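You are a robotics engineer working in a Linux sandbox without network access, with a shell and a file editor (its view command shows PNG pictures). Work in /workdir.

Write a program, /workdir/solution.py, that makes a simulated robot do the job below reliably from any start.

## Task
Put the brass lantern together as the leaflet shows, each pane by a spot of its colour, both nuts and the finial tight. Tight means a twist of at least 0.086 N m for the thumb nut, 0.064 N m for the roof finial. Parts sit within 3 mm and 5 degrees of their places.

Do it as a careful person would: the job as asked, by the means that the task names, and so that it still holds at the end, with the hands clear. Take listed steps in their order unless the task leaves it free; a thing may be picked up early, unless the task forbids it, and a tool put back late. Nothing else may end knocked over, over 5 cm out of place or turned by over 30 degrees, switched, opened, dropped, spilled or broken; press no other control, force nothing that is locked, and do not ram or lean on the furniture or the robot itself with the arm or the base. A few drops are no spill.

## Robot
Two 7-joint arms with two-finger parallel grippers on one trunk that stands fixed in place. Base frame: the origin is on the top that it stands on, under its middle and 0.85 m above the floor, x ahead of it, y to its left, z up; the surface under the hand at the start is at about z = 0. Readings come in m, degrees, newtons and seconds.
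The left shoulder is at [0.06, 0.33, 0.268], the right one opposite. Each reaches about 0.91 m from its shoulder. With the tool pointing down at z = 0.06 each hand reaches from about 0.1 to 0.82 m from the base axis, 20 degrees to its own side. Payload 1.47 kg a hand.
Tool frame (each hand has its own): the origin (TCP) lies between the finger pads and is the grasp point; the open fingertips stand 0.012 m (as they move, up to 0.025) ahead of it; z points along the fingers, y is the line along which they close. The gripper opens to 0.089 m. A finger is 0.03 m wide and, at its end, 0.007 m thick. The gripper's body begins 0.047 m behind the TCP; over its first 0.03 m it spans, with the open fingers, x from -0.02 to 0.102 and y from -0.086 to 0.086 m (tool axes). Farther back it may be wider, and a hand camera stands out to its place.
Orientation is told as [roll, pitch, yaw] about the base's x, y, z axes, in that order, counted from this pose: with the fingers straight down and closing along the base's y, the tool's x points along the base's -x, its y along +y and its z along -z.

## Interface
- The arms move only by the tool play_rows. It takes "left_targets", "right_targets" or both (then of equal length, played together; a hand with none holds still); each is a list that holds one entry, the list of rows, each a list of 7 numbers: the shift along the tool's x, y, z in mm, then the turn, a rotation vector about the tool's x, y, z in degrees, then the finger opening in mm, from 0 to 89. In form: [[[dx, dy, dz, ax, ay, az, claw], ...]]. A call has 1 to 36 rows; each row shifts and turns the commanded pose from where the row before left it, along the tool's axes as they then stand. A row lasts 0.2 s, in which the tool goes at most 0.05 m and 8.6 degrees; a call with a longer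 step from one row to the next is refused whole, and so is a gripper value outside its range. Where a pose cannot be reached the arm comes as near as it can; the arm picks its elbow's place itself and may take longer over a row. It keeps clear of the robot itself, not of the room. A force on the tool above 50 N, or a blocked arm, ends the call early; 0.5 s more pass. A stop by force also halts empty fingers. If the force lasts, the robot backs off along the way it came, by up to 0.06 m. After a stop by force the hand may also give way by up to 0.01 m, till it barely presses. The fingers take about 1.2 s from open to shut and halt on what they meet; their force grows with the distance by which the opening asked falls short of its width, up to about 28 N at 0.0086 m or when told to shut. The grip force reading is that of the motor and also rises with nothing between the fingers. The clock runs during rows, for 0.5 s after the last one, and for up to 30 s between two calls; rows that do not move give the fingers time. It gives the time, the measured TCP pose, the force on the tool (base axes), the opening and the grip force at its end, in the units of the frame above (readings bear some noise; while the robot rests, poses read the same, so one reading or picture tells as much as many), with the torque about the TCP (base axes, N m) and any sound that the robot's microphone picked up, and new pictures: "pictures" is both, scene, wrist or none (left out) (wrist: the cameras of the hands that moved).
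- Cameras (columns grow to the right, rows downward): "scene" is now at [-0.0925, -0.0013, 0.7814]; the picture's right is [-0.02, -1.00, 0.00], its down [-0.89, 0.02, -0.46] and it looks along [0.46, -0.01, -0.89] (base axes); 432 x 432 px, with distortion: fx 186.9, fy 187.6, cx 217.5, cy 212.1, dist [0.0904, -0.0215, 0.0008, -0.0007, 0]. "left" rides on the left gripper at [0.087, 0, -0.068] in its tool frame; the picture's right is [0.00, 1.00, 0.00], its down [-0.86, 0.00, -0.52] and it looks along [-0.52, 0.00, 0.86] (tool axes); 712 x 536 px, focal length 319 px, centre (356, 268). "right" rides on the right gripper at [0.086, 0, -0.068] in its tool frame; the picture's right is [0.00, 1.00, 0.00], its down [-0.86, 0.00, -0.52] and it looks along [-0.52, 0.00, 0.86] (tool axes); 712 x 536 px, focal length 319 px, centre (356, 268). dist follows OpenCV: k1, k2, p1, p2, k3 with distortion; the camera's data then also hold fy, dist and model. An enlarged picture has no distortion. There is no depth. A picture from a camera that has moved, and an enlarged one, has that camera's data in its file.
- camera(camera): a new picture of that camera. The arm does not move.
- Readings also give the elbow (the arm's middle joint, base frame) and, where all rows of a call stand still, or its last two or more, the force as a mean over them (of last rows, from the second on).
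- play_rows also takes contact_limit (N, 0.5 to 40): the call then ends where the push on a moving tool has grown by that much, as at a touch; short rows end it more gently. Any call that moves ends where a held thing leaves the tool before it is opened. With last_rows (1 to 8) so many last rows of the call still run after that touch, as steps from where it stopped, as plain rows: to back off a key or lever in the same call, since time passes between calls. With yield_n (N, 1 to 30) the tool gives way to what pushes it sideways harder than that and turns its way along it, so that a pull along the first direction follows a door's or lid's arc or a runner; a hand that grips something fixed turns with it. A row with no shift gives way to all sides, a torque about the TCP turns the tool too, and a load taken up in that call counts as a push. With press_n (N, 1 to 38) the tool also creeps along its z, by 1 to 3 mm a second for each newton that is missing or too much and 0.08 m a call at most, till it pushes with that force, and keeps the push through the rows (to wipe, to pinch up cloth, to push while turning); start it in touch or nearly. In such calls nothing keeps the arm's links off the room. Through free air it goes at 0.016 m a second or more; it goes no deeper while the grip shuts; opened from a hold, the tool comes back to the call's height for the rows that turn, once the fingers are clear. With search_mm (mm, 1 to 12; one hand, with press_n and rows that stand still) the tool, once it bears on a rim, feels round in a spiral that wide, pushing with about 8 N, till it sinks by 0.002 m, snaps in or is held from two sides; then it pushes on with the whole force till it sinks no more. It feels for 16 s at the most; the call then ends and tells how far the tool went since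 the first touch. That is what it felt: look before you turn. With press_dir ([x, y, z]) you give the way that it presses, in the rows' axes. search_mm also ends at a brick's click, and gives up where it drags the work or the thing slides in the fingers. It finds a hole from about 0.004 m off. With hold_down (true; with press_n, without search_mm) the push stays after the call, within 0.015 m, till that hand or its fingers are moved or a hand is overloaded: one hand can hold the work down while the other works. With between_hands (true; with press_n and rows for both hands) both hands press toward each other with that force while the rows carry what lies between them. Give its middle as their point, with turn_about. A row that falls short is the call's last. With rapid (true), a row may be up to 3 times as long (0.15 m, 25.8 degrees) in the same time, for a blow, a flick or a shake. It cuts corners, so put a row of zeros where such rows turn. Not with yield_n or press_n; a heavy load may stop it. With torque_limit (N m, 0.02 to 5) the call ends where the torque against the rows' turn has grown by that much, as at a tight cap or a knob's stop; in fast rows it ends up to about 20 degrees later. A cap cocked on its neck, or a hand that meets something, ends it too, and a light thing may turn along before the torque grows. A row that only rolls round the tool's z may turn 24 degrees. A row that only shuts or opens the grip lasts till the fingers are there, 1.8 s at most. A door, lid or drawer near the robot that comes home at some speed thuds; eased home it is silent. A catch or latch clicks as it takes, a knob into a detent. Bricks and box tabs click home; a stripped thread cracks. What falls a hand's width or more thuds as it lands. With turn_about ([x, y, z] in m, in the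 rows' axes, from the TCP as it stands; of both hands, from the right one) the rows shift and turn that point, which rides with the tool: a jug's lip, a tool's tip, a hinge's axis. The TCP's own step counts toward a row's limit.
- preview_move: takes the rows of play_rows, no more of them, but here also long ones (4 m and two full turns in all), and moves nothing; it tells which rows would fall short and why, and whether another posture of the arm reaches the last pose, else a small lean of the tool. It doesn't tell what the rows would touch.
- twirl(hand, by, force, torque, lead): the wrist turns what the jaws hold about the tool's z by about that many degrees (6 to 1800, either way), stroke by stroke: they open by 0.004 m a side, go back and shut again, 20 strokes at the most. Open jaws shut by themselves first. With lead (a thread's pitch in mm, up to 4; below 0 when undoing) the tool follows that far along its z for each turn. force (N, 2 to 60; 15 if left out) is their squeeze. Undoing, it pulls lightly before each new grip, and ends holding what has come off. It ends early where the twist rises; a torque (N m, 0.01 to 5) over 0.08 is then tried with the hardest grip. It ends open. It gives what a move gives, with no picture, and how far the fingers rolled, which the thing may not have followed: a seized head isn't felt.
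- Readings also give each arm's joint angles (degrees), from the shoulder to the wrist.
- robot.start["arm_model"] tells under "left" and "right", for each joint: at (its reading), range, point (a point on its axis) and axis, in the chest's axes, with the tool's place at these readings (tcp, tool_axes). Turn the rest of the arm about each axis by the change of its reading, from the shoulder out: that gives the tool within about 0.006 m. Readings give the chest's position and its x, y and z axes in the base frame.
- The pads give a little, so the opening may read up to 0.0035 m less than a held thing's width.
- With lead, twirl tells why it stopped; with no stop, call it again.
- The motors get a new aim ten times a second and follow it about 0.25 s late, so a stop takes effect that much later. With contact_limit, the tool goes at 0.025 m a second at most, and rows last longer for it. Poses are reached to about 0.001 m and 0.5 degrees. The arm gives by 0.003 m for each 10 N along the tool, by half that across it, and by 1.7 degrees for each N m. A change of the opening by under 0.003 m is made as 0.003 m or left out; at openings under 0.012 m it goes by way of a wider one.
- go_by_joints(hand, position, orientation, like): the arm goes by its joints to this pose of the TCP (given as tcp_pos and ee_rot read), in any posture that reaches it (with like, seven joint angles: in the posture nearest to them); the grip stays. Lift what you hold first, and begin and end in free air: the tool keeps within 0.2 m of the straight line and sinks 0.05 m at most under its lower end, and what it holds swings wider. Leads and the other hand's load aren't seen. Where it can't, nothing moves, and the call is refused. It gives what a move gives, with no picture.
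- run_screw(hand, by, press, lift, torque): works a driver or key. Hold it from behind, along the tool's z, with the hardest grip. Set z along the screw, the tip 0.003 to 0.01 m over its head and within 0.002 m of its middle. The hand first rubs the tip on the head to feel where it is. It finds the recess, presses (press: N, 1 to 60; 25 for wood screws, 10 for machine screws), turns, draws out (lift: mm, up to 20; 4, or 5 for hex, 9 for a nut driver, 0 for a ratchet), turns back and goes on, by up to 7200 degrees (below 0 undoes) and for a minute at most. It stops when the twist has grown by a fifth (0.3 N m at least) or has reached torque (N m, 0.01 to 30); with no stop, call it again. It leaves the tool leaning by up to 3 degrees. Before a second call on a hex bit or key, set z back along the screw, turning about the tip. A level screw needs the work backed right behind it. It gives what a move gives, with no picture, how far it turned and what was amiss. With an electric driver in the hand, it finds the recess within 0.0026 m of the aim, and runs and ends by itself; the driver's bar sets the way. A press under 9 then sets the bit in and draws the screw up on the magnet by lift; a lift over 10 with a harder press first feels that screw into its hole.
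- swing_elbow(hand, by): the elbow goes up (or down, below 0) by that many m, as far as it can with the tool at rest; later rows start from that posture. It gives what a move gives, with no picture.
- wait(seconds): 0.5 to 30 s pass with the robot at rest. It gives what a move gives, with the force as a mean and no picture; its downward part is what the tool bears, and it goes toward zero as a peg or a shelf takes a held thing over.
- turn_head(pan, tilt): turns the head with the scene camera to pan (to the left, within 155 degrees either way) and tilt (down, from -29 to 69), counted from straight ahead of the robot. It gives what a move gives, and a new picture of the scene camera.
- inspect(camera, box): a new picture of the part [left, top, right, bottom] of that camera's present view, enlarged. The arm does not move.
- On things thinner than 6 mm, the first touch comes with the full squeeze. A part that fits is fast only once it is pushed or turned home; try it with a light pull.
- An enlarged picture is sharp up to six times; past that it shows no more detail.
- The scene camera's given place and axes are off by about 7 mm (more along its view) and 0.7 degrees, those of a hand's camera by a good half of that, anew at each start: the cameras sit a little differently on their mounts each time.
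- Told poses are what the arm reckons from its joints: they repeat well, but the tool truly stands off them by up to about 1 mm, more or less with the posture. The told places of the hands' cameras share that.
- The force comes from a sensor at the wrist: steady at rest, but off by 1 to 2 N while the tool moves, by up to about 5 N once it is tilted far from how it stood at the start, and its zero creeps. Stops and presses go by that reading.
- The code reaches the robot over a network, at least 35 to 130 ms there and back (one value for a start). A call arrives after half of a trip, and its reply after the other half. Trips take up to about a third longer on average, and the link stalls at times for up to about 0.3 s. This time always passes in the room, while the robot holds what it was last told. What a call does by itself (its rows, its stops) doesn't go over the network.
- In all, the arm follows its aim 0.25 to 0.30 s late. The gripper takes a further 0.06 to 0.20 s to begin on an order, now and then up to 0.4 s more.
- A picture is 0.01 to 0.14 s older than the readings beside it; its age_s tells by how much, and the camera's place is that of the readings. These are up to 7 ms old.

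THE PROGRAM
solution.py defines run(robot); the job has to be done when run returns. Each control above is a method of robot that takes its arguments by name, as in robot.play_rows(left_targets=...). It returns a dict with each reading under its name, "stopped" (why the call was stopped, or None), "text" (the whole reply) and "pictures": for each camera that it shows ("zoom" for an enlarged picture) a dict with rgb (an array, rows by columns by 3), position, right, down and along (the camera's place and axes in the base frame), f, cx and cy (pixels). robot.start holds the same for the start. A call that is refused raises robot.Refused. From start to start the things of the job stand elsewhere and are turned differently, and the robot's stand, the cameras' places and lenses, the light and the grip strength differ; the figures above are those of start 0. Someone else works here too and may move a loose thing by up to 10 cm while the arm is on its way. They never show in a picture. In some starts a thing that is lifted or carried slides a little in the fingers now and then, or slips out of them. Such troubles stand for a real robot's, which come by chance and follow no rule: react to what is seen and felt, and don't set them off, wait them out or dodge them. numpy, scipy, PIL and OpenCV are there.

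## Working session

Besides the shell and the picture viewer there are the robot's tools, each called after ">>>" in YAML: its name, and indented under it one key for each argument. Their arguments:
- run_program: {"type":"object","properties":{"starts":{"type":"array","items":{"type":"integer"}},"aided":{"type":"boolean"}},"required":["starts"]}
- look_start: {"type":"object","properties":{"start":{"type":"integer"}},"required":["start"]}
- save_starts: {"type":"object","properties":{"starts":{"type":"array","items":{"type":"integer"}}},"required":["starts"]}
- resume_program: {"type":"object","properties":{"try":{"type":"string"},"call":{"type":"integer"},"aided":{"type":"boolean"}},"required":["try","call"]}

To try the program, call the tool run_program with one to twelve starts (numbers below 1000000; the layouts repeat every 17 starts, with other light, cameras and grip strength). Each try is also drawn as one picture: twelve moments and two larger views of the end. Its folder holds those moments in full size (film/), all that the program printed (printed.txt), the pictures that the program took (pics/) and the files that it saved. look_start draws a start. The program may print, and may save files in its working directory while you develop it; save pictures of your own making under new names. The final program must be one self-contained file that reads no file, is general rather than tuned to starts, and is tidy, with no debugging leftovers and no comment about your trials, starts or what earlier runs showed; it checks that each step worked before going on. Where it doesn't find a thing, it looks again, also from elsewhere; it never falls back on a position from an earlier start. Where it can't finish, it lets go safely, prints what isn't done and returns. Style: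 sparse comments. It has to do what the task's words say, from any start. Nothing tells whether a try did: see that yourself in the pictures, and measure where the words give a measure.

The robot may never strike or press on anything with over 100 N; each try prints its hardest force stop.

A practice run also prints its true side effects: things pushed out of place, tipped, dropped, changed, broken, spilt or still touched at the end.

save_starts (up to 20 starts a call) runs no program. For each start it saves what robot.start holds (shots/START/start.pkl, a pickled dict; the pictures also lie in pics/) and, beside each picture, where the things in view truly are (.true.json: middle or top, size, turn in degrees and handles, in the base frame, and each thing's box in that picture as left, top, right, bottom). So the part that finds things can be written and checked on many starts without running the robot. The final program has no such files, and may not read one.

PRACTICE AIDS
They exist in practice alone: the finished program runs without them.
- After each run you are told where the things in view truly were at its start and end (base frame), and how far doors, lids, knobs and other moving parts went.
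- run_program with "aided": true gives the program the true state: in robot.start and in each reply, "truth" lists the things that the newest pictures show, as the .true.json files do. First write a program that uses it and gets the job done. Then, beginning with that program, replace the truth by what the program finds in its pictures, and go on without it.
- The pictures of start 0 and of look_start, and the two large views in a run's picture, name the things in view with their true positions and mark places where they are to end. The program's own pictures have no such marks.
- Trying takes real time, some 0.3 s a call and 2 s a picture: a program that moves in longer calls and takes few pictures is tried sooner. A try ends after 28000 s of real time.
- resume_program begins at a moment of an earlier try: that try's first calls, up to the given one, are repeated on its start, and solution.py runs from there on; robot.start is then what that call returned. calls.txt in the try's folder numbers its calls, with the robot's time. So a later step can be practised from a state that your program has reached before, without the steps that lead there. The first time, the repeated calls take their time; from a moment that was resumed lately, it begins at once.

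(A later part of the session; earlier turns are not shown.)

```bash
cd /workdir; cat dev/job.py
```

```text
from plan import *

# ---------------------------------------------------------------- the job

OVERVIEW = [136, 0, 576, 331]
LOOKOUTS = [[(.36, .32, 12, 20), (.29, .08, 180, 10)], [(.29, .3, 180, 10), (.36, .1, 0, 20)]]
VIEWPOINTS = (0, 0), (0, .05), (-15, .02)
STEPS = [[CUP], [CANDLE], [COLUMN], [CROWN], PANES.values(), [ROOF], [NUT], [FINIAL]]
HOVER, AHEAD = .02, .47
JIGGLE = [2 * MM * np.sin(np.pi * k / 24) ** .5 * bearing(45 * k) for k in range(1, 25)]
PATIENCE, MOST_STEPS = 30, 150


class Part:
    def __init__(self, kind):
        self.kind, self.rank, self.moves, self.tight = kind, 0, 0, False
        self.pose = self.seat = self.aimed = self.rack = self.last_seen = None
        self.probes = itertools.cycle(probes((2.5, 0)) if kind.flat else probes((1.2, 0), (0, 1.2)))

    @property
    def cloud(self):
        return apply(self.pose, self.kind.shape.cloud)

    def lose(self):
        self.pose, self.last_seen = None, apply(self.pose, self.kind.middle)


class Load:
    """A part in a hand."""

    def __init__(self, arm, part, grasp):
        self.arm, self.part, self.grasp = arm, part, grasp
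        self.origin, self.held = shift(*grasp.draw) @ part.pose, inv(grasp.pose)

    @property
    def solid(self):
        return self.part.kind.shape, self.arm.pose @ self.held

    def hand_at(self, pose):
        return pose @ inv(self.held)


def canonical(kind, T):
    """The same placement, with a reversible part's top up and a round part's x axis as high as can be."""
    if kind.reversible and T[2, 2] < 0:
        T = T @ upended(kind)
    return T if kind.symmetry else T @ spin(heading(T[2]))


def probes(*steps):
    """Offsets (mm) at which to try a place: twice at its middle, then to both sides along each step."""
    return [np.eye(4)] * 2 + [shift(*np.multiply(step, sign * MM)) for step in steps for sign in (1, -1)]


class Job:
    def __init__(self, robot):
        self.arms = [Arm(robot, 'left'), Arm(robot, 'right')]
        self.parts = [Part(kind) for kind in KIT]
        self.base = self.parts[0]
        self.base.seat = np.eye(4)
        self.board, self.busy, self.colours = None, None, None
        self.fixtures, self.shunned, self.intent, self.load = np.zeros((0, 3)), [], None, None
        self.lookouts = itertools.cycle(LOOKOUTS)

    # ---- what is known

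    def solids(self, *but):
        return [(p.kind.shape, p.pose) for p in self.parts if p.pose is not None and p not in but]

    def obstacles(self, *but):
        return np.vstack([self.fixtures, *(apply(T, shape.cloud) for shape, T in self.solids(*but))])

    def seated(self, *kinds):
        return [p for p in self.parts if p.seat is not None and (p.kind in kinds or not kinds)]

    def movable(self):
        return [p for p in self.parts if p.pose is not None and p.seat is None and not p.kind.symmetry]

    def move_lantern(self, part, pose):
        for p in self.seated():
            p.pose = pose @ inv(part.seat) @ p.seat

    # ---- moving about

    def travel(self, arm, T, load=np.zeros((0, 3))):
        """Take the hand, and the load points that ride with it, over everything to T."""
        self.employ(arm)
        body = np.vstack([hand_shape(round(arm.width / MM)).points, (.06, 0, -.3), load])
        ceiling = self.obstacles()[:, 2].max(initial=.13) + .025
        wall = self.board.pose[0, 3] + self.board.half[0] + .09 if self.board else AHEAD

        def extent(P, way):
            along = P[:3, 2] @ way
            return P[:3, 3] @ way + (body[:, 2] * along + np.hypot(*body.T[:2]) * np.sqrt(max(1 - along ** 2, 0))).max()

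        def aloft(P):
            return shift(min(wall - extent(P, [1, 0, 0]), 0), 0, max(ceiling + extent(P, -UP), 0)) @ P

        def over(joints):
            return aloft(arm.forward(joints)[0])

        bound = self.intent and self.intent[0] is arm and near(self.intent[1], T, .25, 20)
        joints = arm.solve(T, arm.solve(self.intent[1])) if bound else None
        joints = arm.solve(T) if joints is None else joints
        tops = [] if joints is None else [arm.way_up(T, joints, aloft(T)[2, 3] - less) for less in (0, .015)]
        if not any(tops):
            raise OutOfReach('the place is out of reach')
        top, joints = next(filter(None, tops))
        higher = arm.solve(aloft(top), joints)
        last = joints if higher is None else higher
        arm.rise(aloft(arm.aim)[2, 3])
        with contextlib.suppress(OutOfReach):
            arm.line(aloft(arm.aim))
        for joints in np.linspace(arm.joints, last, int(np.abs(last - arm.joints)[:6].max() / .6) + 2)[1:]:
            try:
                arm.jump(over(joints), joints)
            except OutOfReach:
                with contextlib.suppress(OutOfReach):
                    arm.line(*map(over, np.linspace(arm.joints, joints, 13)[1:]))
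        if not near(arm.pose, over(last), .08, 15):
            raise OutOfReach('the arm finds no way there')
        if not arm.line(top, T, pace=.005, touch=TOUCH):
            raise Setback('something is in the way')

    def employ(self, arm):
        """Get the other arm out of this one's way."""
        if self.busy not in (arm, None):
            self.rest(self.busy)
        self.busy = arm

    def rest(self, arm):
        self.busy = None
        self.travel(arm, arm.rest)
        self.busy = None

    # ---- looking

    def overview(self):
        views, places = [], next(self.lookouts)
        for arm in self.arms:
            for x, y, yaw, pitch in places:
                self.travel(arm, frame(tool_axes(yaw * arm.side, pitch), (x, y * arm.side, .335)))
                views.append(arm.view(OVERVIEW))
                views[-1].arm = arm
        return views

    def calibrate(self, arm):
        """Work out how the hand's camera sits, from views of the base all round."""
        base, views = self.base, []
        for yaw, height in ((20, .27), (110, .21), (200, .27), (290, .21)):
            R = tool_axes(arm.side * (yaw - 30))
            self.travel(arm, frame(R, np.r_[base.pose[:2, 3], height] - .03 * R[:, 0]))
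            views.append(arm.zoom(base.cloud, 2 * MM))
        for reach in (10 * MM, 2 * MM):
            fits = [fit(BASE.shape, base.pose, [view], spread(6, 2), reach, self.solids(base)) for view in views]
            seen = [inv(view.pose) @ f.pose for view, f in zip(views, fits)]

            def misfit(x):
                mount, pose = twist(x[:6]), base.pose @ twist(x[6:])
                points = apply(pose, BASE.shape.cloud)
                sunk = (self.board.level(points) - points[:, 2]).max()
                return np.concatenate([x[:6] / spread(4, .5), [sunk / (.2 * MM)],
                                       *(untwist(inv(pose) @ view.told @ mount @ T) / spread(.5, .15)
                                         for view, T in zip(views, seen))])
            result = least_squares(misfit, np.zeros(12), x_scale=MM)
            arm.mount, base.pose = twist(result.x[:6]), base.pose @ twist(result.x[6:])
            for view in views:
                view.pose = view.told @ arm.mount
        log('calib', arm.name, result.x[:6] / spread(1, 1), base.pose[:3, 3], [round(f.share, 2) for f in fits], np.abs(result.fun).max())
        if np.abs(result.fun).max() > 6 or min(f.share for f in fits) < .35:
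            raise Setback('the base did not stay in place')
        base.pose = sixth(BASE, base.pose, views)

    def zone(self, margin):
        """The cells of the grid in which to look: on the board and round it, but for the robot's feet."""
        feet = [np.linalg.norm(GRID - arm.shoulder[:2], axis=2) > .075 for arm in self.arms]
        return np.all([*feet, self.board.inside(np.dstack([GRID, GRID[..., 0]])) > -margin], axis=0)

    def still_there(self, kind, pose, views, others):
        """The pose at which these views show a thing, if that is about where it was."""
        T, share, _ = refine(kind, [pose], views, others, self.board.level, 4 * kind.large)
        match = agreement(kind, T, views, [evidence(view, kind.paint, others) for view in views])
        return T if share * match > .2 and near(T @ shift(*kind.middle), pose @ shift(*kind.middle), .01) else None

    def search(self, views):
        """Check everything against these views and look for what is not where it was."""
        log('views', views=views)
        solids = [placed(solid, part.seat) for part in self.seated() for solid in part.kind.shape.solids]
        yaw = heading(self.base.pose[:3, 0])
        lantern = Kind('lantern', solids, [[turn(UP, yaw + a) for a in range(-30, 31, 6)]], symmetry=180)
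        for part in self.parts:
            if part.pose is not None and part.seat is None:
                if self.still_there(part.kind, part.pose, views, self.solids(part)) is None:
                    part.lose()
        loose = self.solids(*self.seated())
        T = self.still_there(lantern, self.base.pose, views, loose)
        for _, T in [(lantern, T)] if T is not None else find([lantern], views, self.board, loose, self.zone(.1)):
            if len(self.seated()) > 1:
                R = turn(UP, heading(T[:3, 0]) - yaw) @ self.base.pose[:3, :3]
                T = frame(R, np.r_[T[:2, 3], self.base.pose[2, 3]])
            if not near(T, self.base.pose, 3 * MM, 2):
                log('lantern moved', T[:3, 3], heading(T[:3, 0]) - yaw)
                self.move_lantern(self.base, T if self.seated(COLUMN) else sixth(BASE, T, views))
        lost = [part for part in self.parts if part.pose is None]
        for kind, T in find([part.kind for part in lost], views, self.board, self.solids(), self.zone(.18)):
            next(p for p in lost if p.kind is kind and p.pose is None).pose = canonical(kind, T)
        log('search', [(p.kind.name, None if p.pose is None else (apply(p.pose, p.kind.middle).round(3).tolist(), round(angle(p.pose[:3, 2], UP)), round(heading(p.pose[:3, 0])))) for p in lost if len(lost) < 9 or p.pose is None or p.pose[2, 2] < .995])

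    def look_into_lantern(self, part):
        """See whether a lost part has stayed in the seat that it was last brought to."""
        arm, kind, views = min(self.arms, key=lambda a: abs(a.shoulder[1] - self.base.pose[1, 3])), part.kind, []
        for yaw in (90, 210):
            R = tool_axes(yaw * arm.side)
            self.travel(arm, frame(R, np.r_[self.base.pose[:2, 3], .26] - .03 * R[:, 0]))
            views.append(self.sight_lantern(arm))
        proud, seat = THREAD * (kind in TORQUES), self.base.pose @ part.aimed
        T, share, _ = fit(kind.shape, seat @ shift(z=proud), views, spread((1, 1, .7 + proud / MM), 1), 3 * MM,
                          self.solids())
        log('into', kind.name, share, [top_shown(kind, seat, view) for view in views], show=(views[0], kind.shape, T))
        if any(top_shown(kind, seat, view) > .8 for view in views) if kind.flat else share > .36:
            part.pose, part.seat = T, part.aimed

    def viewpoints(self, cloud, screens, directions):
        """For each direction, bring a hand to where it sees these points from that side, and yield its arm."""
        middle, planner, options = cloud.mean(0), self.planner(), []
        screens = np.vstack([apply(T, shape.triangles) for shape, T in screens
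                             if shape is BASE.shape or np.linalg.norm(T[:3, 3] - middle) < .2])
        for arm, yaw, (pitch, aside) in itertools.product(self.arms, range(0, 360, 30), VIEWPOINTS):
            R = tool_axes(yaw, pitch)
            T = frame(R, np.r_[middle[:2], planner.height] + aside * unit(R[:, 0] * [1, 1, 0]))
            eye = (T @ arm.camera)[:3, 3]
            cost = planner.hand_cost(T, arm.width, arm.width) + planner.reach(arm, T)[0] + (arm is not self.busy)
            options.append((cost + 10 * (hidden(eye, cloud[::5], screens).mean() + aside), arm, T, unit(eye - middle)))
        for way in directions:
            _, arm, T, _ = min(options, key=lambda o: o[0] + 12 * max(.35 - o[3] @ way, 0))
            self.intent = arm, T
            self.travel(arm, T)
            yield arm

    def look_around(self, part):
        """Look for a lost part from three sides of the place where it was last."""
        cloud = np.vstack([circle(r, 30)[0] for r in (40, 100)]) + part.last_seen * [1, 1, 0]
        ways = [bearing(120 * k + 40 * part.rank) for k in range(3)]
        views = [arm.zoom(cloud) for arm in self.viewpoints(cloud, self.solids(), ways)]
        log('views', views=views)
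        for kind, T in find([part.kind], views, self.board, self.solids(), self.zone(.18)):
            part.pose = canonical(kind, T)
        log('around', part.kind.name, part.last_seen, None if part.pose is None else apply(part.pose, part.kind.middle))

    def take_stock(self):
        self.put_back()
        self.search(self.overview())
        for part in self.parts:
            if part.pose is None and part.aimed is not None:
                self.look_into_lantern(part)
            if part.pose is None and part.last_seen is not None:
                self.look_around(part)

    def get_ready(self):
        for arm in self.arms:
            self.rest(arm)
        views = self.overview()
        self.board = Board(views)
        found = find([BASE], views[1::2], self.board, [], self.zone(.08))
        if not found:
            raise Setback('the base is nowhere to be seen')
        self.base.pose = found[0][1]
        for arm in self.arms[::-1]:
            self.calibrate(arm)
        for view in views:
            view.pose = view.told @ view.arm.mount
        self.board = Board(views)
        self.search(views)
        self.colours = self.spot_colours(views)
        self.fixtures = self.find_fixtures()
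        log('board', self.board.pose[:2, 3], self.board.half, self.colours)

    def spot_colours(self, views):
        """The colour of the spot by each side of the base; facing sides share one."""
        votes = np.zeros((3, 3))
        for k, view in itertools.product(range(6), views):
            points = apply(self.base.pose @ side(k) @ shift(SPOT_CIRCLE), circle(4, 16)[0])
            x, y = view.project(points[view.shows(points)]).round().astype(int).T
            votes[k % 3] += [view.masks[colour][y, x].sum() for colour in COLOURS]
        order = max(itertools.permutations(range(3)), key=lambda order: votes[range(3), order].sum())
        return [COLOURS[i] for i in order] * 2

    def find_fixtures(self):
        """Points of the board's rim, and of the racks, pegs and rails that the parts stand on."""
        corners = self.board.half * [[1, 1], [1, -1], [-1, -1], [-1, 1], [1, 1]]
        rim = np.vstack([np.linspace(a, b, 150) for a, b in zip(corners, corners[1:])])
        points = [apply(self.board.pose, np.c_[rim, np.full(len(rim), BOARD_TOP - 2 * MM)])]
        for part in (part for part in self.parts if part.pose is not None):
            if racked(part.kind, part.pose):
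                part.rack = part.pose
                points.append(apply(part.pose, RACK.cloud))
            if part.kind is COLUMN:
< truncated lines 298-495 >
...lf.base.pose @ seat, seat
                return self.let_go(arm, load.grasp.width)
            self.back_up(load, self.base.pose @ seat, entry)
        raise Setback(f'the {part.kind.name} does not go in')

    def screw_on(self, load, seat, entry):
        """Feel a nut onto its rod, take it again squarely and tighten it."""
        arm, part = load.arm, load.part
        for _ in range(3):
            self.aim(load, seat, entry)
            top = self.sight_stud(load, self.base.pose @ seat @ shift(z=entry))
            goal, slide = shift(z=THREAD - entry) @ top, entry - THREAD
            short = self.lower(load, goal, slide)
            if short > slide / 3:
                reply = arm.play([np.zeros(6)] * 5, press_n=6, search_mm=4)
                short = (arm.pose @ load.held - goal)[2, 3] - told(reply, 'sank') * 2 * MM
                log('feel', short / MM, reply.get(f'the {arm.name} tool went since the first touch'))
            if -THREAD < short < slide / 3:
                part.pose, part.seat, self.load = frame(goal[:3, :3], (arm.pose @ load.held)[:3, 3]), seat, None
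                arm.fingers(load.grasp.opening)
                arm.line(part.pose @ load.grasp.pose, pace=.002)
                return self.tighten(arm, part)
            self.back_up(load, top, 0)
        raise Setback(f'the {part.kind.name} does not go onto its thread')

    def tighten(self, arm, part):
        """Twirl the nut between the open fingers till it is tight, and see that it is down on its seat."""
        kind = part.kind
        for _ in range(4):
            reply = arm.call('twirl', hand=arm.name, by=900, force=15, torque=TORQUES[kind], lead=PITCH)
            log('twirl', arm.pose[:3, 3], arm.width, {k: v for k, v in reply.items() if not k.startswith(('left', 'right', 'chest', 'head', 'text', 'pict'))})
            if reply['stopped']:
                break
        part.pose = frame(part.pose[:3, :3], np.r_[arm.pose[:2, 3], (self.base.pose @ part.seat)[2, 3]])
        self.let_go(arm, kind.width + 4 * MM)
        view = arm.zoom(part.cloud)
        T, share, _ = fit(kind.shape, part.pose, [view], spread((.7, .7, 4), .5), 5 * MM)
        log('tight', (T - part.pose)[:3, 3] / MM, share, show=(view, kind.shape, T))
        if not told(reply, 'torque asked') or share < .3 or T[2, 3] - part.pose[2, 3] > 3 * MM:
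            raise Setback(f'the {kind.name} is not tight')
        part.tight = True

    # ---- deciding

    def seats(self, kind):
        """The free seats for a kind in the base's frame, each with the height above it at which it is entered."""
        if kind is COLUMN:
            seats = [(corner(k) @ shift(z=FLOOR), (ROD_TOP if k % 3 == 0 else SHORT_ROD_TOP) - FLOOR) for k in range(6)]
        elif kind is NUT:
            seats = [(corner(k) @ shift(z=ROOF_SEAT + ROOF_PLATE), ROD_TOP - ROOF_SEAT - ROOF_PLATE) for k in (0, 3)]
        elif kind.flat:
            seats = [(side(k) @ shift(PANE_CIRCLE, 0, FLOOR) @ spin(90), ROOF_SEAT - FLOOR)
                     for k in range(6) if self.colours[k] == kind.paint]
        else:
            z, top = {CUP: (FLOOR, FLOOR + 6 * MM), CANDLE: (FLOOR + 3.5 * MM, FLOOR + CUP.height),
                      CROWN: (CROWN_SEAT, ROD_TOP), ROOF: (ROOF_SEAT, ROD_TOP),
                      FINIAL: (ROOF_SEAT + NECK_TOP, ROOF_SEAT + STUD_TOP)}[kind]
            seats = [(shift(z=z), top - z)]
        return [(T, entry) for T, entry in seats if all(apart(T, p.seat)[0] > .01 for p in self.seated(kind))]

    def planner(self, part=None):
        return Planner(self.arms, self.board, self.obstacles(part), self.shunned, part.kind.tip if part else 0)

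    def examine(self, part):
        """Close views of both ends of a part that does not stand upright, or of both faces of a pane that does."""
        if part.pose[2, 2] > .98 and not part.kind.flat:
            return []
        across = 1 if part.kind.flat and abs(part.pose[2, 1]) < .7 else 0 if part.pose[2, 2] < -.98 else 2
        views, axis = [], unit(part.pose[:3, across] * [1, 1, 0])
        for arm in self.viewpoints(part.cloud, self.solids(part), (axis, -axis)):
            views.append(self.sight(arm, part, views))
        part.pose = canonical(part.kind, part.pose)
        return views

    def advance(self, part):
        """Bring a part to its seat, or else into a better position for that."""
        kind, views = part.kind, self.examine(part)
        if part.seat is None:
            seats = [(T @ spin(a), entry) for T, entry in self.seats(kind) for a in range(0, 360, kind.symmetry or 15)]
        else:
            seats = [(inv(self.base.pose) @ part.pose, 0)]
        goals = [(0, self.base.pose @ T) for T, _ in seats]
        choice = part.pose[2, 2] > .7 and self.planner(part).pick(part, top_grasps(kind), lambda _: goals, self.busy)
        if not choice:
            return self.reposition(part, views)
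        _, arm, grasp, index, _ = choice
        log('plan seat', kind.name, arm.name, heading(-(part.pose @ grasp.pose)[:3, 0]), heading(-(choice.goal @ grasp.pose)[:3, 0]), 'cost', choice.cost, 'tilt', angle(grasp.pose[:3, 2], -UP))
        if part.seat is None:
            (self.screw_on if kind in TORQUES else self.insert)(self.pick(arm, part, grasp, views), *seats[index])
        else:
            self.reach(arm, part, grasp)
            self.tighten(arm, part)

    def round_ways(self, part, planner, reserved):
        """(cost, grasps, goals) for standing a round part in a free place, and for laying it where that can be done."""
        kind = part.kind
        hands = [frame(tool_axes(yaw), .03 * UP) for yaw in range(0, 360, 90)]
        spots = [(cost + min(planner.access(shift(*point) @ hand, kind.width) for hand in hands), point)
                 for cost, point in planner.spots(part.pose[:3, 3], reserved)]

        def standing(grasp):
            R = np.eye(3) if grasp.slope is None else turn(grasp.pose[:3, 1], -lean_for(kind, grasp.slope))
            return [(cost, shift(*(point - [0, 0, (kind.shape.points @ R[2]).min()])) @ spin(a) @ frame(R))
                    for cost, point in spots for a in range(0, 360, 20)]

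        @functools.cache
        def lying():
            hand = shift(.03, 0, kind.height) @ frame(turn([0, 1, 0], -125))
            return [(cost + planner.access(T @ hand, kind.width), T) for cost, point in spots for a in range(0, 360, 30)
                    for T in [self.board.rest(kind, turn(UP, a) @ turn([0, 1, 0], -90), point[:2])]]

        if part.pose[2, 2] > .98:
            yield 0, top_grasps(kind), standing
        grasps = side_grasps(kind, part.pose, self.board)
        yield 3 * (part.pose[2, 2] > .98), [g for g in grasps if g.slope is not None], standing
        if part.pose[2, 2] < .98:
            yield (9 + 6 * part.moves, grasps + rough_grasps(kind, part.pose, self.board),
                   lambda grasp: [(cost, T @ spin(-grasp.roll)) for cost, T in lying()])

    def pane_ways(self, part, planner):
        """(cost, grasps, goals) for standing a fallen pane in a free rack, and for laying it where that can be done."""
        kind, others = part.kind, cKDTree(np.vstack([apply(T, shape.cloud) for shape, T in self.solids(part)]))
        racks = [frame(align(p.rack[:3, 2], UP) @ p.rack[:3, :3], np.r_[p.rack[:2, 3], BOARD_TOP])
                 for p in self.parts if p.rack is not None]
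        racks = [(min(g.cost + planner.access(T @ g.pose, g.width) for g in top_grasps(kind)[::2]), T) for T in racks
                 if others.query(apply(T, kind.shape.cloud))[0].min() > .012 and not near(T, part.pose, .005, 5)]
        standing = [(cost, T @ S) for cost, T in racks for S in pane_turns(kind)]

        @functools.cache
        def lying():
            grasps = edge_grasps(kind, (30, 45), [84], [3.1]) + face_grasps(kind, (45, 60), 82)
            raising = [(planner.goal(arm, g, standing)[0], arm, g) for g in grasps[::2] for arm in self.arms]
            places = [(cost, self.board.rest(kind, turn(UP, a) @ R, point[:2]))
                      for cost, point in planner.spots(part.pose[:3, 3], (), .056, 6) for a in range(0, 360, 30)
                      for R in (turn([1, 0, 0], 90), turn([0, 1, 0], -90))]
            places = [(cost + min(planner.goal(arm, g, [(more, T)])[0] for more, arm, g in raising), T)
                      for cost, T in places]
            return [(cost, T @ S) for cost, T in places for S in pane_turns(kind)]

        yield 0, pane_grasps(kind) + top_grasps(kind), lambda _: standing
        if not racked(kind, part.pose):
            yield 5 + 6 * part.moves, pane_grasps(kind), lambda _: lying()

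    def reposition(self, part, views, reserved=()):
        """Bring a loose part into a better position away from the reserved points, or else move a neighbour."""
        kind, planner, least, choice = part.kind, self.planner(part), np.inf, None
        ways = self.pane_ways(part, planner) if kind.flat else self.round_ways(part, planner, reserved)
        for extra, grasps, goals in ways if part.seat is None and not kind.large and part.moves < 8 else ():
            if least > extra + 3 and (better := planner.pick(part, grasps, goals, self.busy, least - extra)):
                least, choice = better.cost + extra, better
        if choice:
            log('plan move', kind.name, choice.arm.name, choice.grasp.slope, (part.pose @ choice.grasp.pose)[:3, 2], choice.goal[:3, 3], choice.goal[:3, 2], least)
            part.moves += 1
            return self.set_down(self.pick(choice.arm, part, choice.grasp, views), choice.goal)
        if kind.flat and abs(part.pose[2, 1]) > .9 and part.moves < 8 and (way := planner.drag(part)):
            log('plan drag', kind.name, way[0].name, heading(way[1][:3, 0]), way[2][:3, 3])
            part.moves += 1
            return self.drag(part, *way)
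        neighbours = [p for p in self.movable() if p.kind is not kind and near(p.pose, part.pose, .13)]
        if neighbours and not reserved:
            nearest = min(neighbours, key=lambda p: apart(p.pose, part.pose)[0])
            surroundings = [circle(r, 0)[0] + part.pose[:3, 3] for r in (50, 100)]
            return self.reposition(nearest, self.examine(nearest), surroundings)
        raise Setback(f'there is no way to take the {kind.name}')

    def settle_base(self):
        """Move the base, or a part in its way, so that it comes to stand flat in the middle of the board."""
        base, R = self.base, align(self.base.pose[:3, 2], UP) @ self.base.pose[:3, :3]
        fixed = self.obstacles(base, *self.movable())
        fixed, sites = cKDTree(fixed[fixed[:, 2] > BOARD_TOP + MM, :2]), []
        along = apply(inv(self.board.pose), base.pose[:3, 3])[1]
        for x, y in itertools.product((-.02, 0, .02), np.arange(-.15, .15, .005)):
            goal = frame(R, apply(self.board.pose, (x, along + y, BOARD_TOP)))
            swept = np.vstack([circle(r, 0, 36)[0] + point for r in (30, 60, 81)
                               for point in np.linspace(base.pose[:3, 3], goal[:3, 3], 8)[2:]])
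            gap, tree = fixed.query(apply(goal, BASE.shape.cloud)[:, :2])[0].min(), cKDTree(swept[:, :2])
            blockers = [p for p in self.movable() if tree.query(p.cloud[:, :2])[0].min() < .012]
            cost = len(blockers) + 3 * max(1 - gap / .04, 0) + abs(y) / .1 + abs(x) / .04
            cost += 20 * (gap < .008) + 10 * (fixed.query(swept[:, :2])[0].min() < 2 * MM)
            sites.append((cost, goal, swept, blockers))
        _, goal, swept, blockers = min(sites, key=lambda site: site[0])
        if blockers:
            return self.reposition(blockers[0], self.examine(blockers[0]), [swept])
        choice = self.planner(base).pick(base, top_grasps(BASE), lambda _: [(0, goal)], self.busy)
        if not choice:
            base.rank += 1
            raise Setback('there is no way to take the base')
        log('plan base', choice.arm.name, goal[:3, 3])
        self.set_down(self.pick(choice.arm, base, choice.grasp), goal)
        self.sight_lantern(choice.arm)

    def base_unsteady(self):
        pose = self.base.pose
        return len(self.seated()) == 1 and self.base.rank < 2 and (
            self.board.inside(pose[:3, 3]) < .075 or angle(pose[:3, 2], UP) > 2.5)

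    def unfinished(self):
        """The parts still to be fitted, in the leaflet's order."""
        def rank(part):
            if part.pose is None:
                return part.seat is None, part.rank, 2
            fallen = part.kind.flat and not racked(part.kind, part.pose)
            return part.seat is None, part.rank, fallen, -part.moves, -min(arm.distance(part.pose) for arm in self.arms)
        return [part for step in STEPS for part in sorted((p for p in self.parts if p.kind in step), key=rank)
                if part.seat is None or part.kind in TORQUES and not part.tight]

    def put_back(self):
        """Put what is held back where it came from, or else down by touch where the hand is."""
        load = self.load
        with contextlib.suppress(Setback):
            if load and load.arm.holding:
                self.set_down(load, load.origin)
        with contextlib.suppress(Setback):
            if load and load.arm.holding:
                load.arm.line(shift(z=-load.arm.aim[2, 3]) @ load.arm.aim, pace=.005, touch=TOUCH)
        if self.load:
            self.load, load.part.last_seen = None, load.arm.pose[:3, 3]
            load.arm.fingers(load.grasp.opening)

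    def assemble(self):
        setbacks, shaken = 0, False
        for _ in range(MOST_STEPS):
            if not self.unfinished() or setbacks > PATIENCE:
                return
            try:
                part, self.intent = self.unfinished()[0], None
                if self.colours is None:
                    self.get_ready()
                elif shaken:
                    self.take_stock()
                elif self.base_unsteady():
                    self.settle_base()
                elif part.pose is None:
                    raise Setback(f'the {part.kind.name} is nowhere to be seen')
                else:
                    self.advance(part)
                shaken = False
                log('SAVE')
            except Setback as trouble:
                print(f'setback: {trouble}')
                setbacks, shaken, part.rank = setbacks + 1, True, part.rank + 1
                self.shunned += [self.intent] if self.intent else []

    def withdraw(self):
        """Put down what is still held and take the hands away."""
        for step in (self.put_back, *(functools.partial(self.rest, arm) for arm in self.arms if arm is self.busy)):
            try:
                step()
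            except Setback as trouble:
                print(f'setback: {trouble}')


def run(robot):
    job = Job(robot)
    job.assemble()
    job.withdraw()
    left = [part.kind.name for part in job.unfinished()]
    print('not done: ' + ', '.join(left) if left else 'the lantern is together')
```

```bash
cd /workdir; sed -n 296,497p dev/job.py
```

```text
                points.append(apply(part.pose, RACK.cloud))
            if part.kind is COLUMN:
                points.append(apply(part.pose, PEG.cloud))
            if part.kind is CROWN:
                points.append(apply(frame(self.board.pose[:3, :3], part.pose[:3, 3]), RAILS.cloud))
        return np.vstack(points)

    def sight(self, arm, part, views=()):
        """Measure a loose part anew from where the hand is; returns the view."""
        view, others = arm.zoom(part.cloud), self.solids(part)
        T, share, _ = refine(part.kind, [part.pose], [view, *views], others, self.board.level, 5)
        match = agreement(part.kind, T, [view], [evidence(view, part.kind.paint, others)])
        log('sight', part.kind.name, apply(T, part.kind.middle), 'd', apply(T, part.kind.middle) - apply(part.pose, part.kind.middle), 'tilt', angle(T[:3, 2], UP), share, match, show=(view, part.kind.shape, T))
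        if share * (1 + match) < .55:
            if part.seat is None:
                part.lose()
            raise Setback(f'the {part.kind.name} is not where it was')
        part.pose = T
        return view

    def sight_lantern(self, arm, blockers=()):
        """Measure the lantern anew by its uppermost large part."""
        anchor = [p for kind in (BASE, CROWN, ROOF) for p in self.seated(kind)][-1]
        view = arm.zoom(anchor.cloud, 2 * MM)

        def measure(step):
            return fit(anchor.kind.shape, anchor.pose @ step, [view], spread((4, 4, 1), (.2, .2, 2)), 5 * MM,
                       [*self.solids(anchor), *blockers])

        T, share, _ = found = measure(np.eye(4))
        if share < .45:
            steps = [shift(x * MM, y * MM) @ spin(a) for x in (-4, 4) for y in (-4, 4) for a in (-6, 0, 6)]
            T, share, _ = best([found, *map(measure, steps)])
        log('lantern', anchor.kind.name, T[:3, 3], 'd', untwist(inv(anchor.pose) @ T) / spread(1, 1), share, show=(view, anchor.kind.shape, T))
        if share < .35:
            raise Setback('the lantern is not where it was')
        self.move_lantern(anchor, T)
        return view

    def sight_hold(self, load):
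        """Measure how a part sits in the hand, in which it may have slid; returns whether that could be told."""
        arm, kind, pads = load.arm, load.part.kind, shift(z=.015)
        T, prior = arm.pose @ load.held, spread((2, .7, 2), (3, 3, 2) if kind.large else (.7, 3, .5))
        view = arm.zoom(apply(T, kind.shape.cloud), (14 if kind.flat else 6) * MM)
        if kind.flat and load.grasp.width == kind.width:
            T = fit_marks(kind, T, view, spread((1.3, .01, 5), (.01, 3, .01)))
            load.held = load.held if T is None else inv(arm.pose) @ T
            log('hold', kind.name, untwist(load.held @ load.grasp.pose) / spread(1, 1), int(T is not None), arm.width, show=(view, kind.shape, arm.pose @ load.held))
            return T is not None

        def measure(step):
            start = arm.pose @ pads @ step @ inv(arm.pose @ pads) @ T
            return fit(kind.shape, start, [view], prior, 3 * MM, pivot=inv(start) @ arm.pose @ pads)

        found = measure(np.eye(4))
        if found.share < .55:
            down, axis = -arm.pose[2, :3], [0, 0, 1] if kind is BASE else [0, 1, 0]
            steps = [frame(turn(axis, a), down * by * MM) for by in (0, 5, 10, 15) for a in (0, -7, 7)]
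            found = best([found, *map(measure, steps[1:])])
        log('hold', kind.name, untwist(inv(arm.pose) @ found.pose @ load.grasp.pose) / spread(1, 1), found.share, arm.width, show=(view, kind.shape, found.pose))
        if found.share > .25:
            load.held = inv(arm.pose) @ found.pose
        return found.share > .25

    def sight_stud(self, load, top):
        """The pose at the tip of a threaded rod, measured past the part in the hand."""
        view = load.arm.zoom(apply(top, STUD.points))
        T, share, _ = fit(STUD, top, [view], spread((2, 2, .3), .01), 3 * MM, [load.solid])
        log('stud', (T - top)[:3, 3] / MM, share, show=(view, STUD, T))
        return T if share > .3 else top

    # ---- handling

    def reach(self, arm, part, grasp, views=()):
        """Bring the open fingers round a part."""
        self.employ(arm)
        arm.fingers(grasp.opening)
        self.intent = arm, (planned := part.pose @ grasp.pose)
        self.travel(arm, planned @ shift(z=-STANDOFF))
        self.sight(arm, part, views)
        if not part.kind.symmetry:
            part.pose = part.pose @ spin(heading((inv(part.pose) @ planned @ inv(grasp.pose))[:3, 0]))
        T = part.pose @ grasp.pose
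        if not near(T, planned, .015, 15):
            raise Setback(f'the {part.kind.name} lies otherwise than it seemed')
        arm.line(T @ shift(z=5 * MM - STANDOFF), pace=.01)
        if not arm.line(T, pace=.004, touch=TOUCH) and not near(arm.pose, T, 3 * MM):
            raise Setback(f'the hand met something above the {part.kind.name}')

    def pick(self, arm, part, grasp, views=()):
        self.reach(arm, part, grasp, views)
        arm.fingers(SHUT)
        log('grip', part.kind.name, arm.width, untwist(inv(part.pose @ grasp.pose) @ arm.pose) / spread(1, 1))
        if not max(grasp.width - 5 * MM, .4 * MM) < arm.width < grasp.width + 2.5 * MM:
            self.let_go(arm, max(arm.width, grasp.width))
            raise Setback(f'the fingers missed the {part.kind.name}')
        self.load, arm.holding, part.aimed = Load(arm, part, grasp), grasp.width, None
        if racked(part.kind, part.pose):
            part.rack = part.pose
        if part is not self.base:
            part.pose = None
        with contextlib.suppress(OutOfReach):
            arm.line(shift(z=LIFT) @ arm.aim, shift(*grasp.draw + LIFT * UP) @ arm.aim, pace=.008)
        return self.load

    def carry(self, load, goal):
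        if load.part is self.base:
            level = frame(goal[:3, :3], np.r_[self.base.pose[:2, 3], goal[2, 3]])
            load.arm.line(load.hand_at(level), load.hand_at(goal), pace=.01)
        else:
            self.travel(load.arm, load.hand_at(goal), apply(load.held, load.part.kind.shape.points))

    def let_go(self, arm, width):
        self.load = None
        arm.fingers(width + RELEASE)
        with contextlib.suppress(OutOfReach):
            arm.line(arm.aim @ shift(z=-STANDOFF), pace=.01)

    def lower(self, load, goal, entry):
        """Come down onto the goal from `entry` above it, giving way to the side; returns how far short it stopped."""
        arm, T = load.arm, load.hand_at(goal)
        arm.line(shift(z=entry + 8 * MM) @ T, shift(z=entry + 4 * MM) @ T, pace=.006)
        weight = arm.force
        for _ in range(5):
            arm.line(shift(z=-4 * MM) @ T, pace=.003, touch=TOUCH)
            short, push = arm.pose[2, 3] - T[2, 3], arm.force - weight
            log('lowered', untwist(inv(T) @ arm.pose)[:3] / MM, short / MM, push)
            if short < 2.5 * MM or np.linalg.norm(push[:2]) < max(push[2] / 5, .7) or push[2] > 2 * TOUCH:
                break
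            step = shift(*unit(push[:2]) * .6 * MM)
            T = step @ T
            arm.line(step @ arm.aim)
        return short

    def back_up(self, load, goal, entry):
        arm, above = load.arm, load.hand_at(shift(z=entry + HOVER) @ goal)
        arm.line(shift(z=(above - arm.aim)[2, 3]) @ arm.aim, above, pace=.008)

    def set_down(self, load, goal):
        part, self.intent = load.part, (load.arm, goal @ load.grasp.pose)
        self.carry(load, shift(z=.04) @ goal)
        slot = racked(part.kind, goal)
        for offset in probes((0, 2.5), (0, 5)) if slot else probes((2, 0), (0, 2)):
            entry = .03 if not self.sight_hold(load) or slot or part is self.base else 6 * MM
            if self.lower(load, goal @ offset, entry) < (9 * MM if slot else entry):
                break
            self.back_up(load, goal, entry)
        else:
            raise Setback(f'there is no room for the {part.kind.name}')
        goal = goal @ offset
        if .8 < goal[2, 2] < .999 and part.kind.lean:
            goal = self.board.rest(part.kind, align(goal[:3, 2], UP) @ goal[:3, :3], goal[:2, 3])
        part.pose = canonical(part.kind, goal)
        self.let_go(load.arm, load.grasp.width)

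    def drag(self, part, arm, T, step):
        """Draw a pane over the ground with the fingertips pressed on it."""
        self.employ(arm)
        arm.fingers(SHUT)
        self.intent = arm, T
        self.travel(arm, T @ shift(z=-STANDOFF))
        arm.line(shift(z=6 * MM) @ T, pace=.008, touch=TOUCH)
        if arm.line(shift(z=-8 * MM) @ T, pace=.002, touch=TOUCH / 2) or not near(arm.pose, T, 6 * MM):
            raise Setback(f'the fingers missed the {part.kind.name}')
        arm.rub(np.linspace(0, step[:3, 3], 21)[1:])
        part.pose = shift(*(arm.pose - T)[:2, 3]) @ part.pose
        arm.line(arm.aim @ shift(z=-STANDOFF), pace=.01)

    def aim(self, load, seat, entry):
        """Bring a part over its seat and measure both."""
        arm, kind = load.arm, load.part.kind
        above = shift(z=entry + HOVER) @ self.base.pose @ seat
        self.intent = arm, self.base.pose @ seat @ load.grasp.pose
        if kind is ROOF:
            aside = shift(*load.hand_at(above)[:3, 0] * -.1) @ above
            self.carry(load, shift(z=.1) @ aside)
            self.sight_lantern(arm, [load.solid])
            arm.line(load.hand_at(aside), load.hand_at(above), pace=.015)
        else:
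            self.carry(load, shift(*(above - self.base.pose)[:2, 3] * .5 * kind.flat) @ above)
        load.part.aimed = seat
        if not self.sight_hold(load):
            raise Setback(f'the {kind.name} has shifted in the fingers')
        if kind is not ROOF:
            arm.line(load.hand_at(above), pace=.01)
            self.sight_lantern(arm, [load.solid])

    def insert(self, load, seat, entry):
        """Lower a part into its seat. A pane that is stopped may have turned in the fingers and is taken anew."""
        arm, part = load.arm, load.part
        for offset in itertools.islice(part.probes, 1 if part.kind.flat else 6):
            self.aim(load, seat, entry)
            goal = self.base.pose @ seat @ offset
            short = self.lower(load, goal, entry)
            if MM < short < 7 * MM and not part.kind.flat:
                arm.rub(JIGGLE)
                short = (arm.pose @ load.held - goal)[2, 3]
                log('jiggled', short / MM, (arm.pose @ load.held - goal)[:3, 3] / MM, arm.force)
            if short < (4.5 if part.kind.flat else 1.8) * MM:
                part.pose, part.seat = self.base.pose @ seat, seat
                return self.let_go(arm, load.grasp.width)
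            self.back_up(load, self.base.pose @ seat, entry)
```

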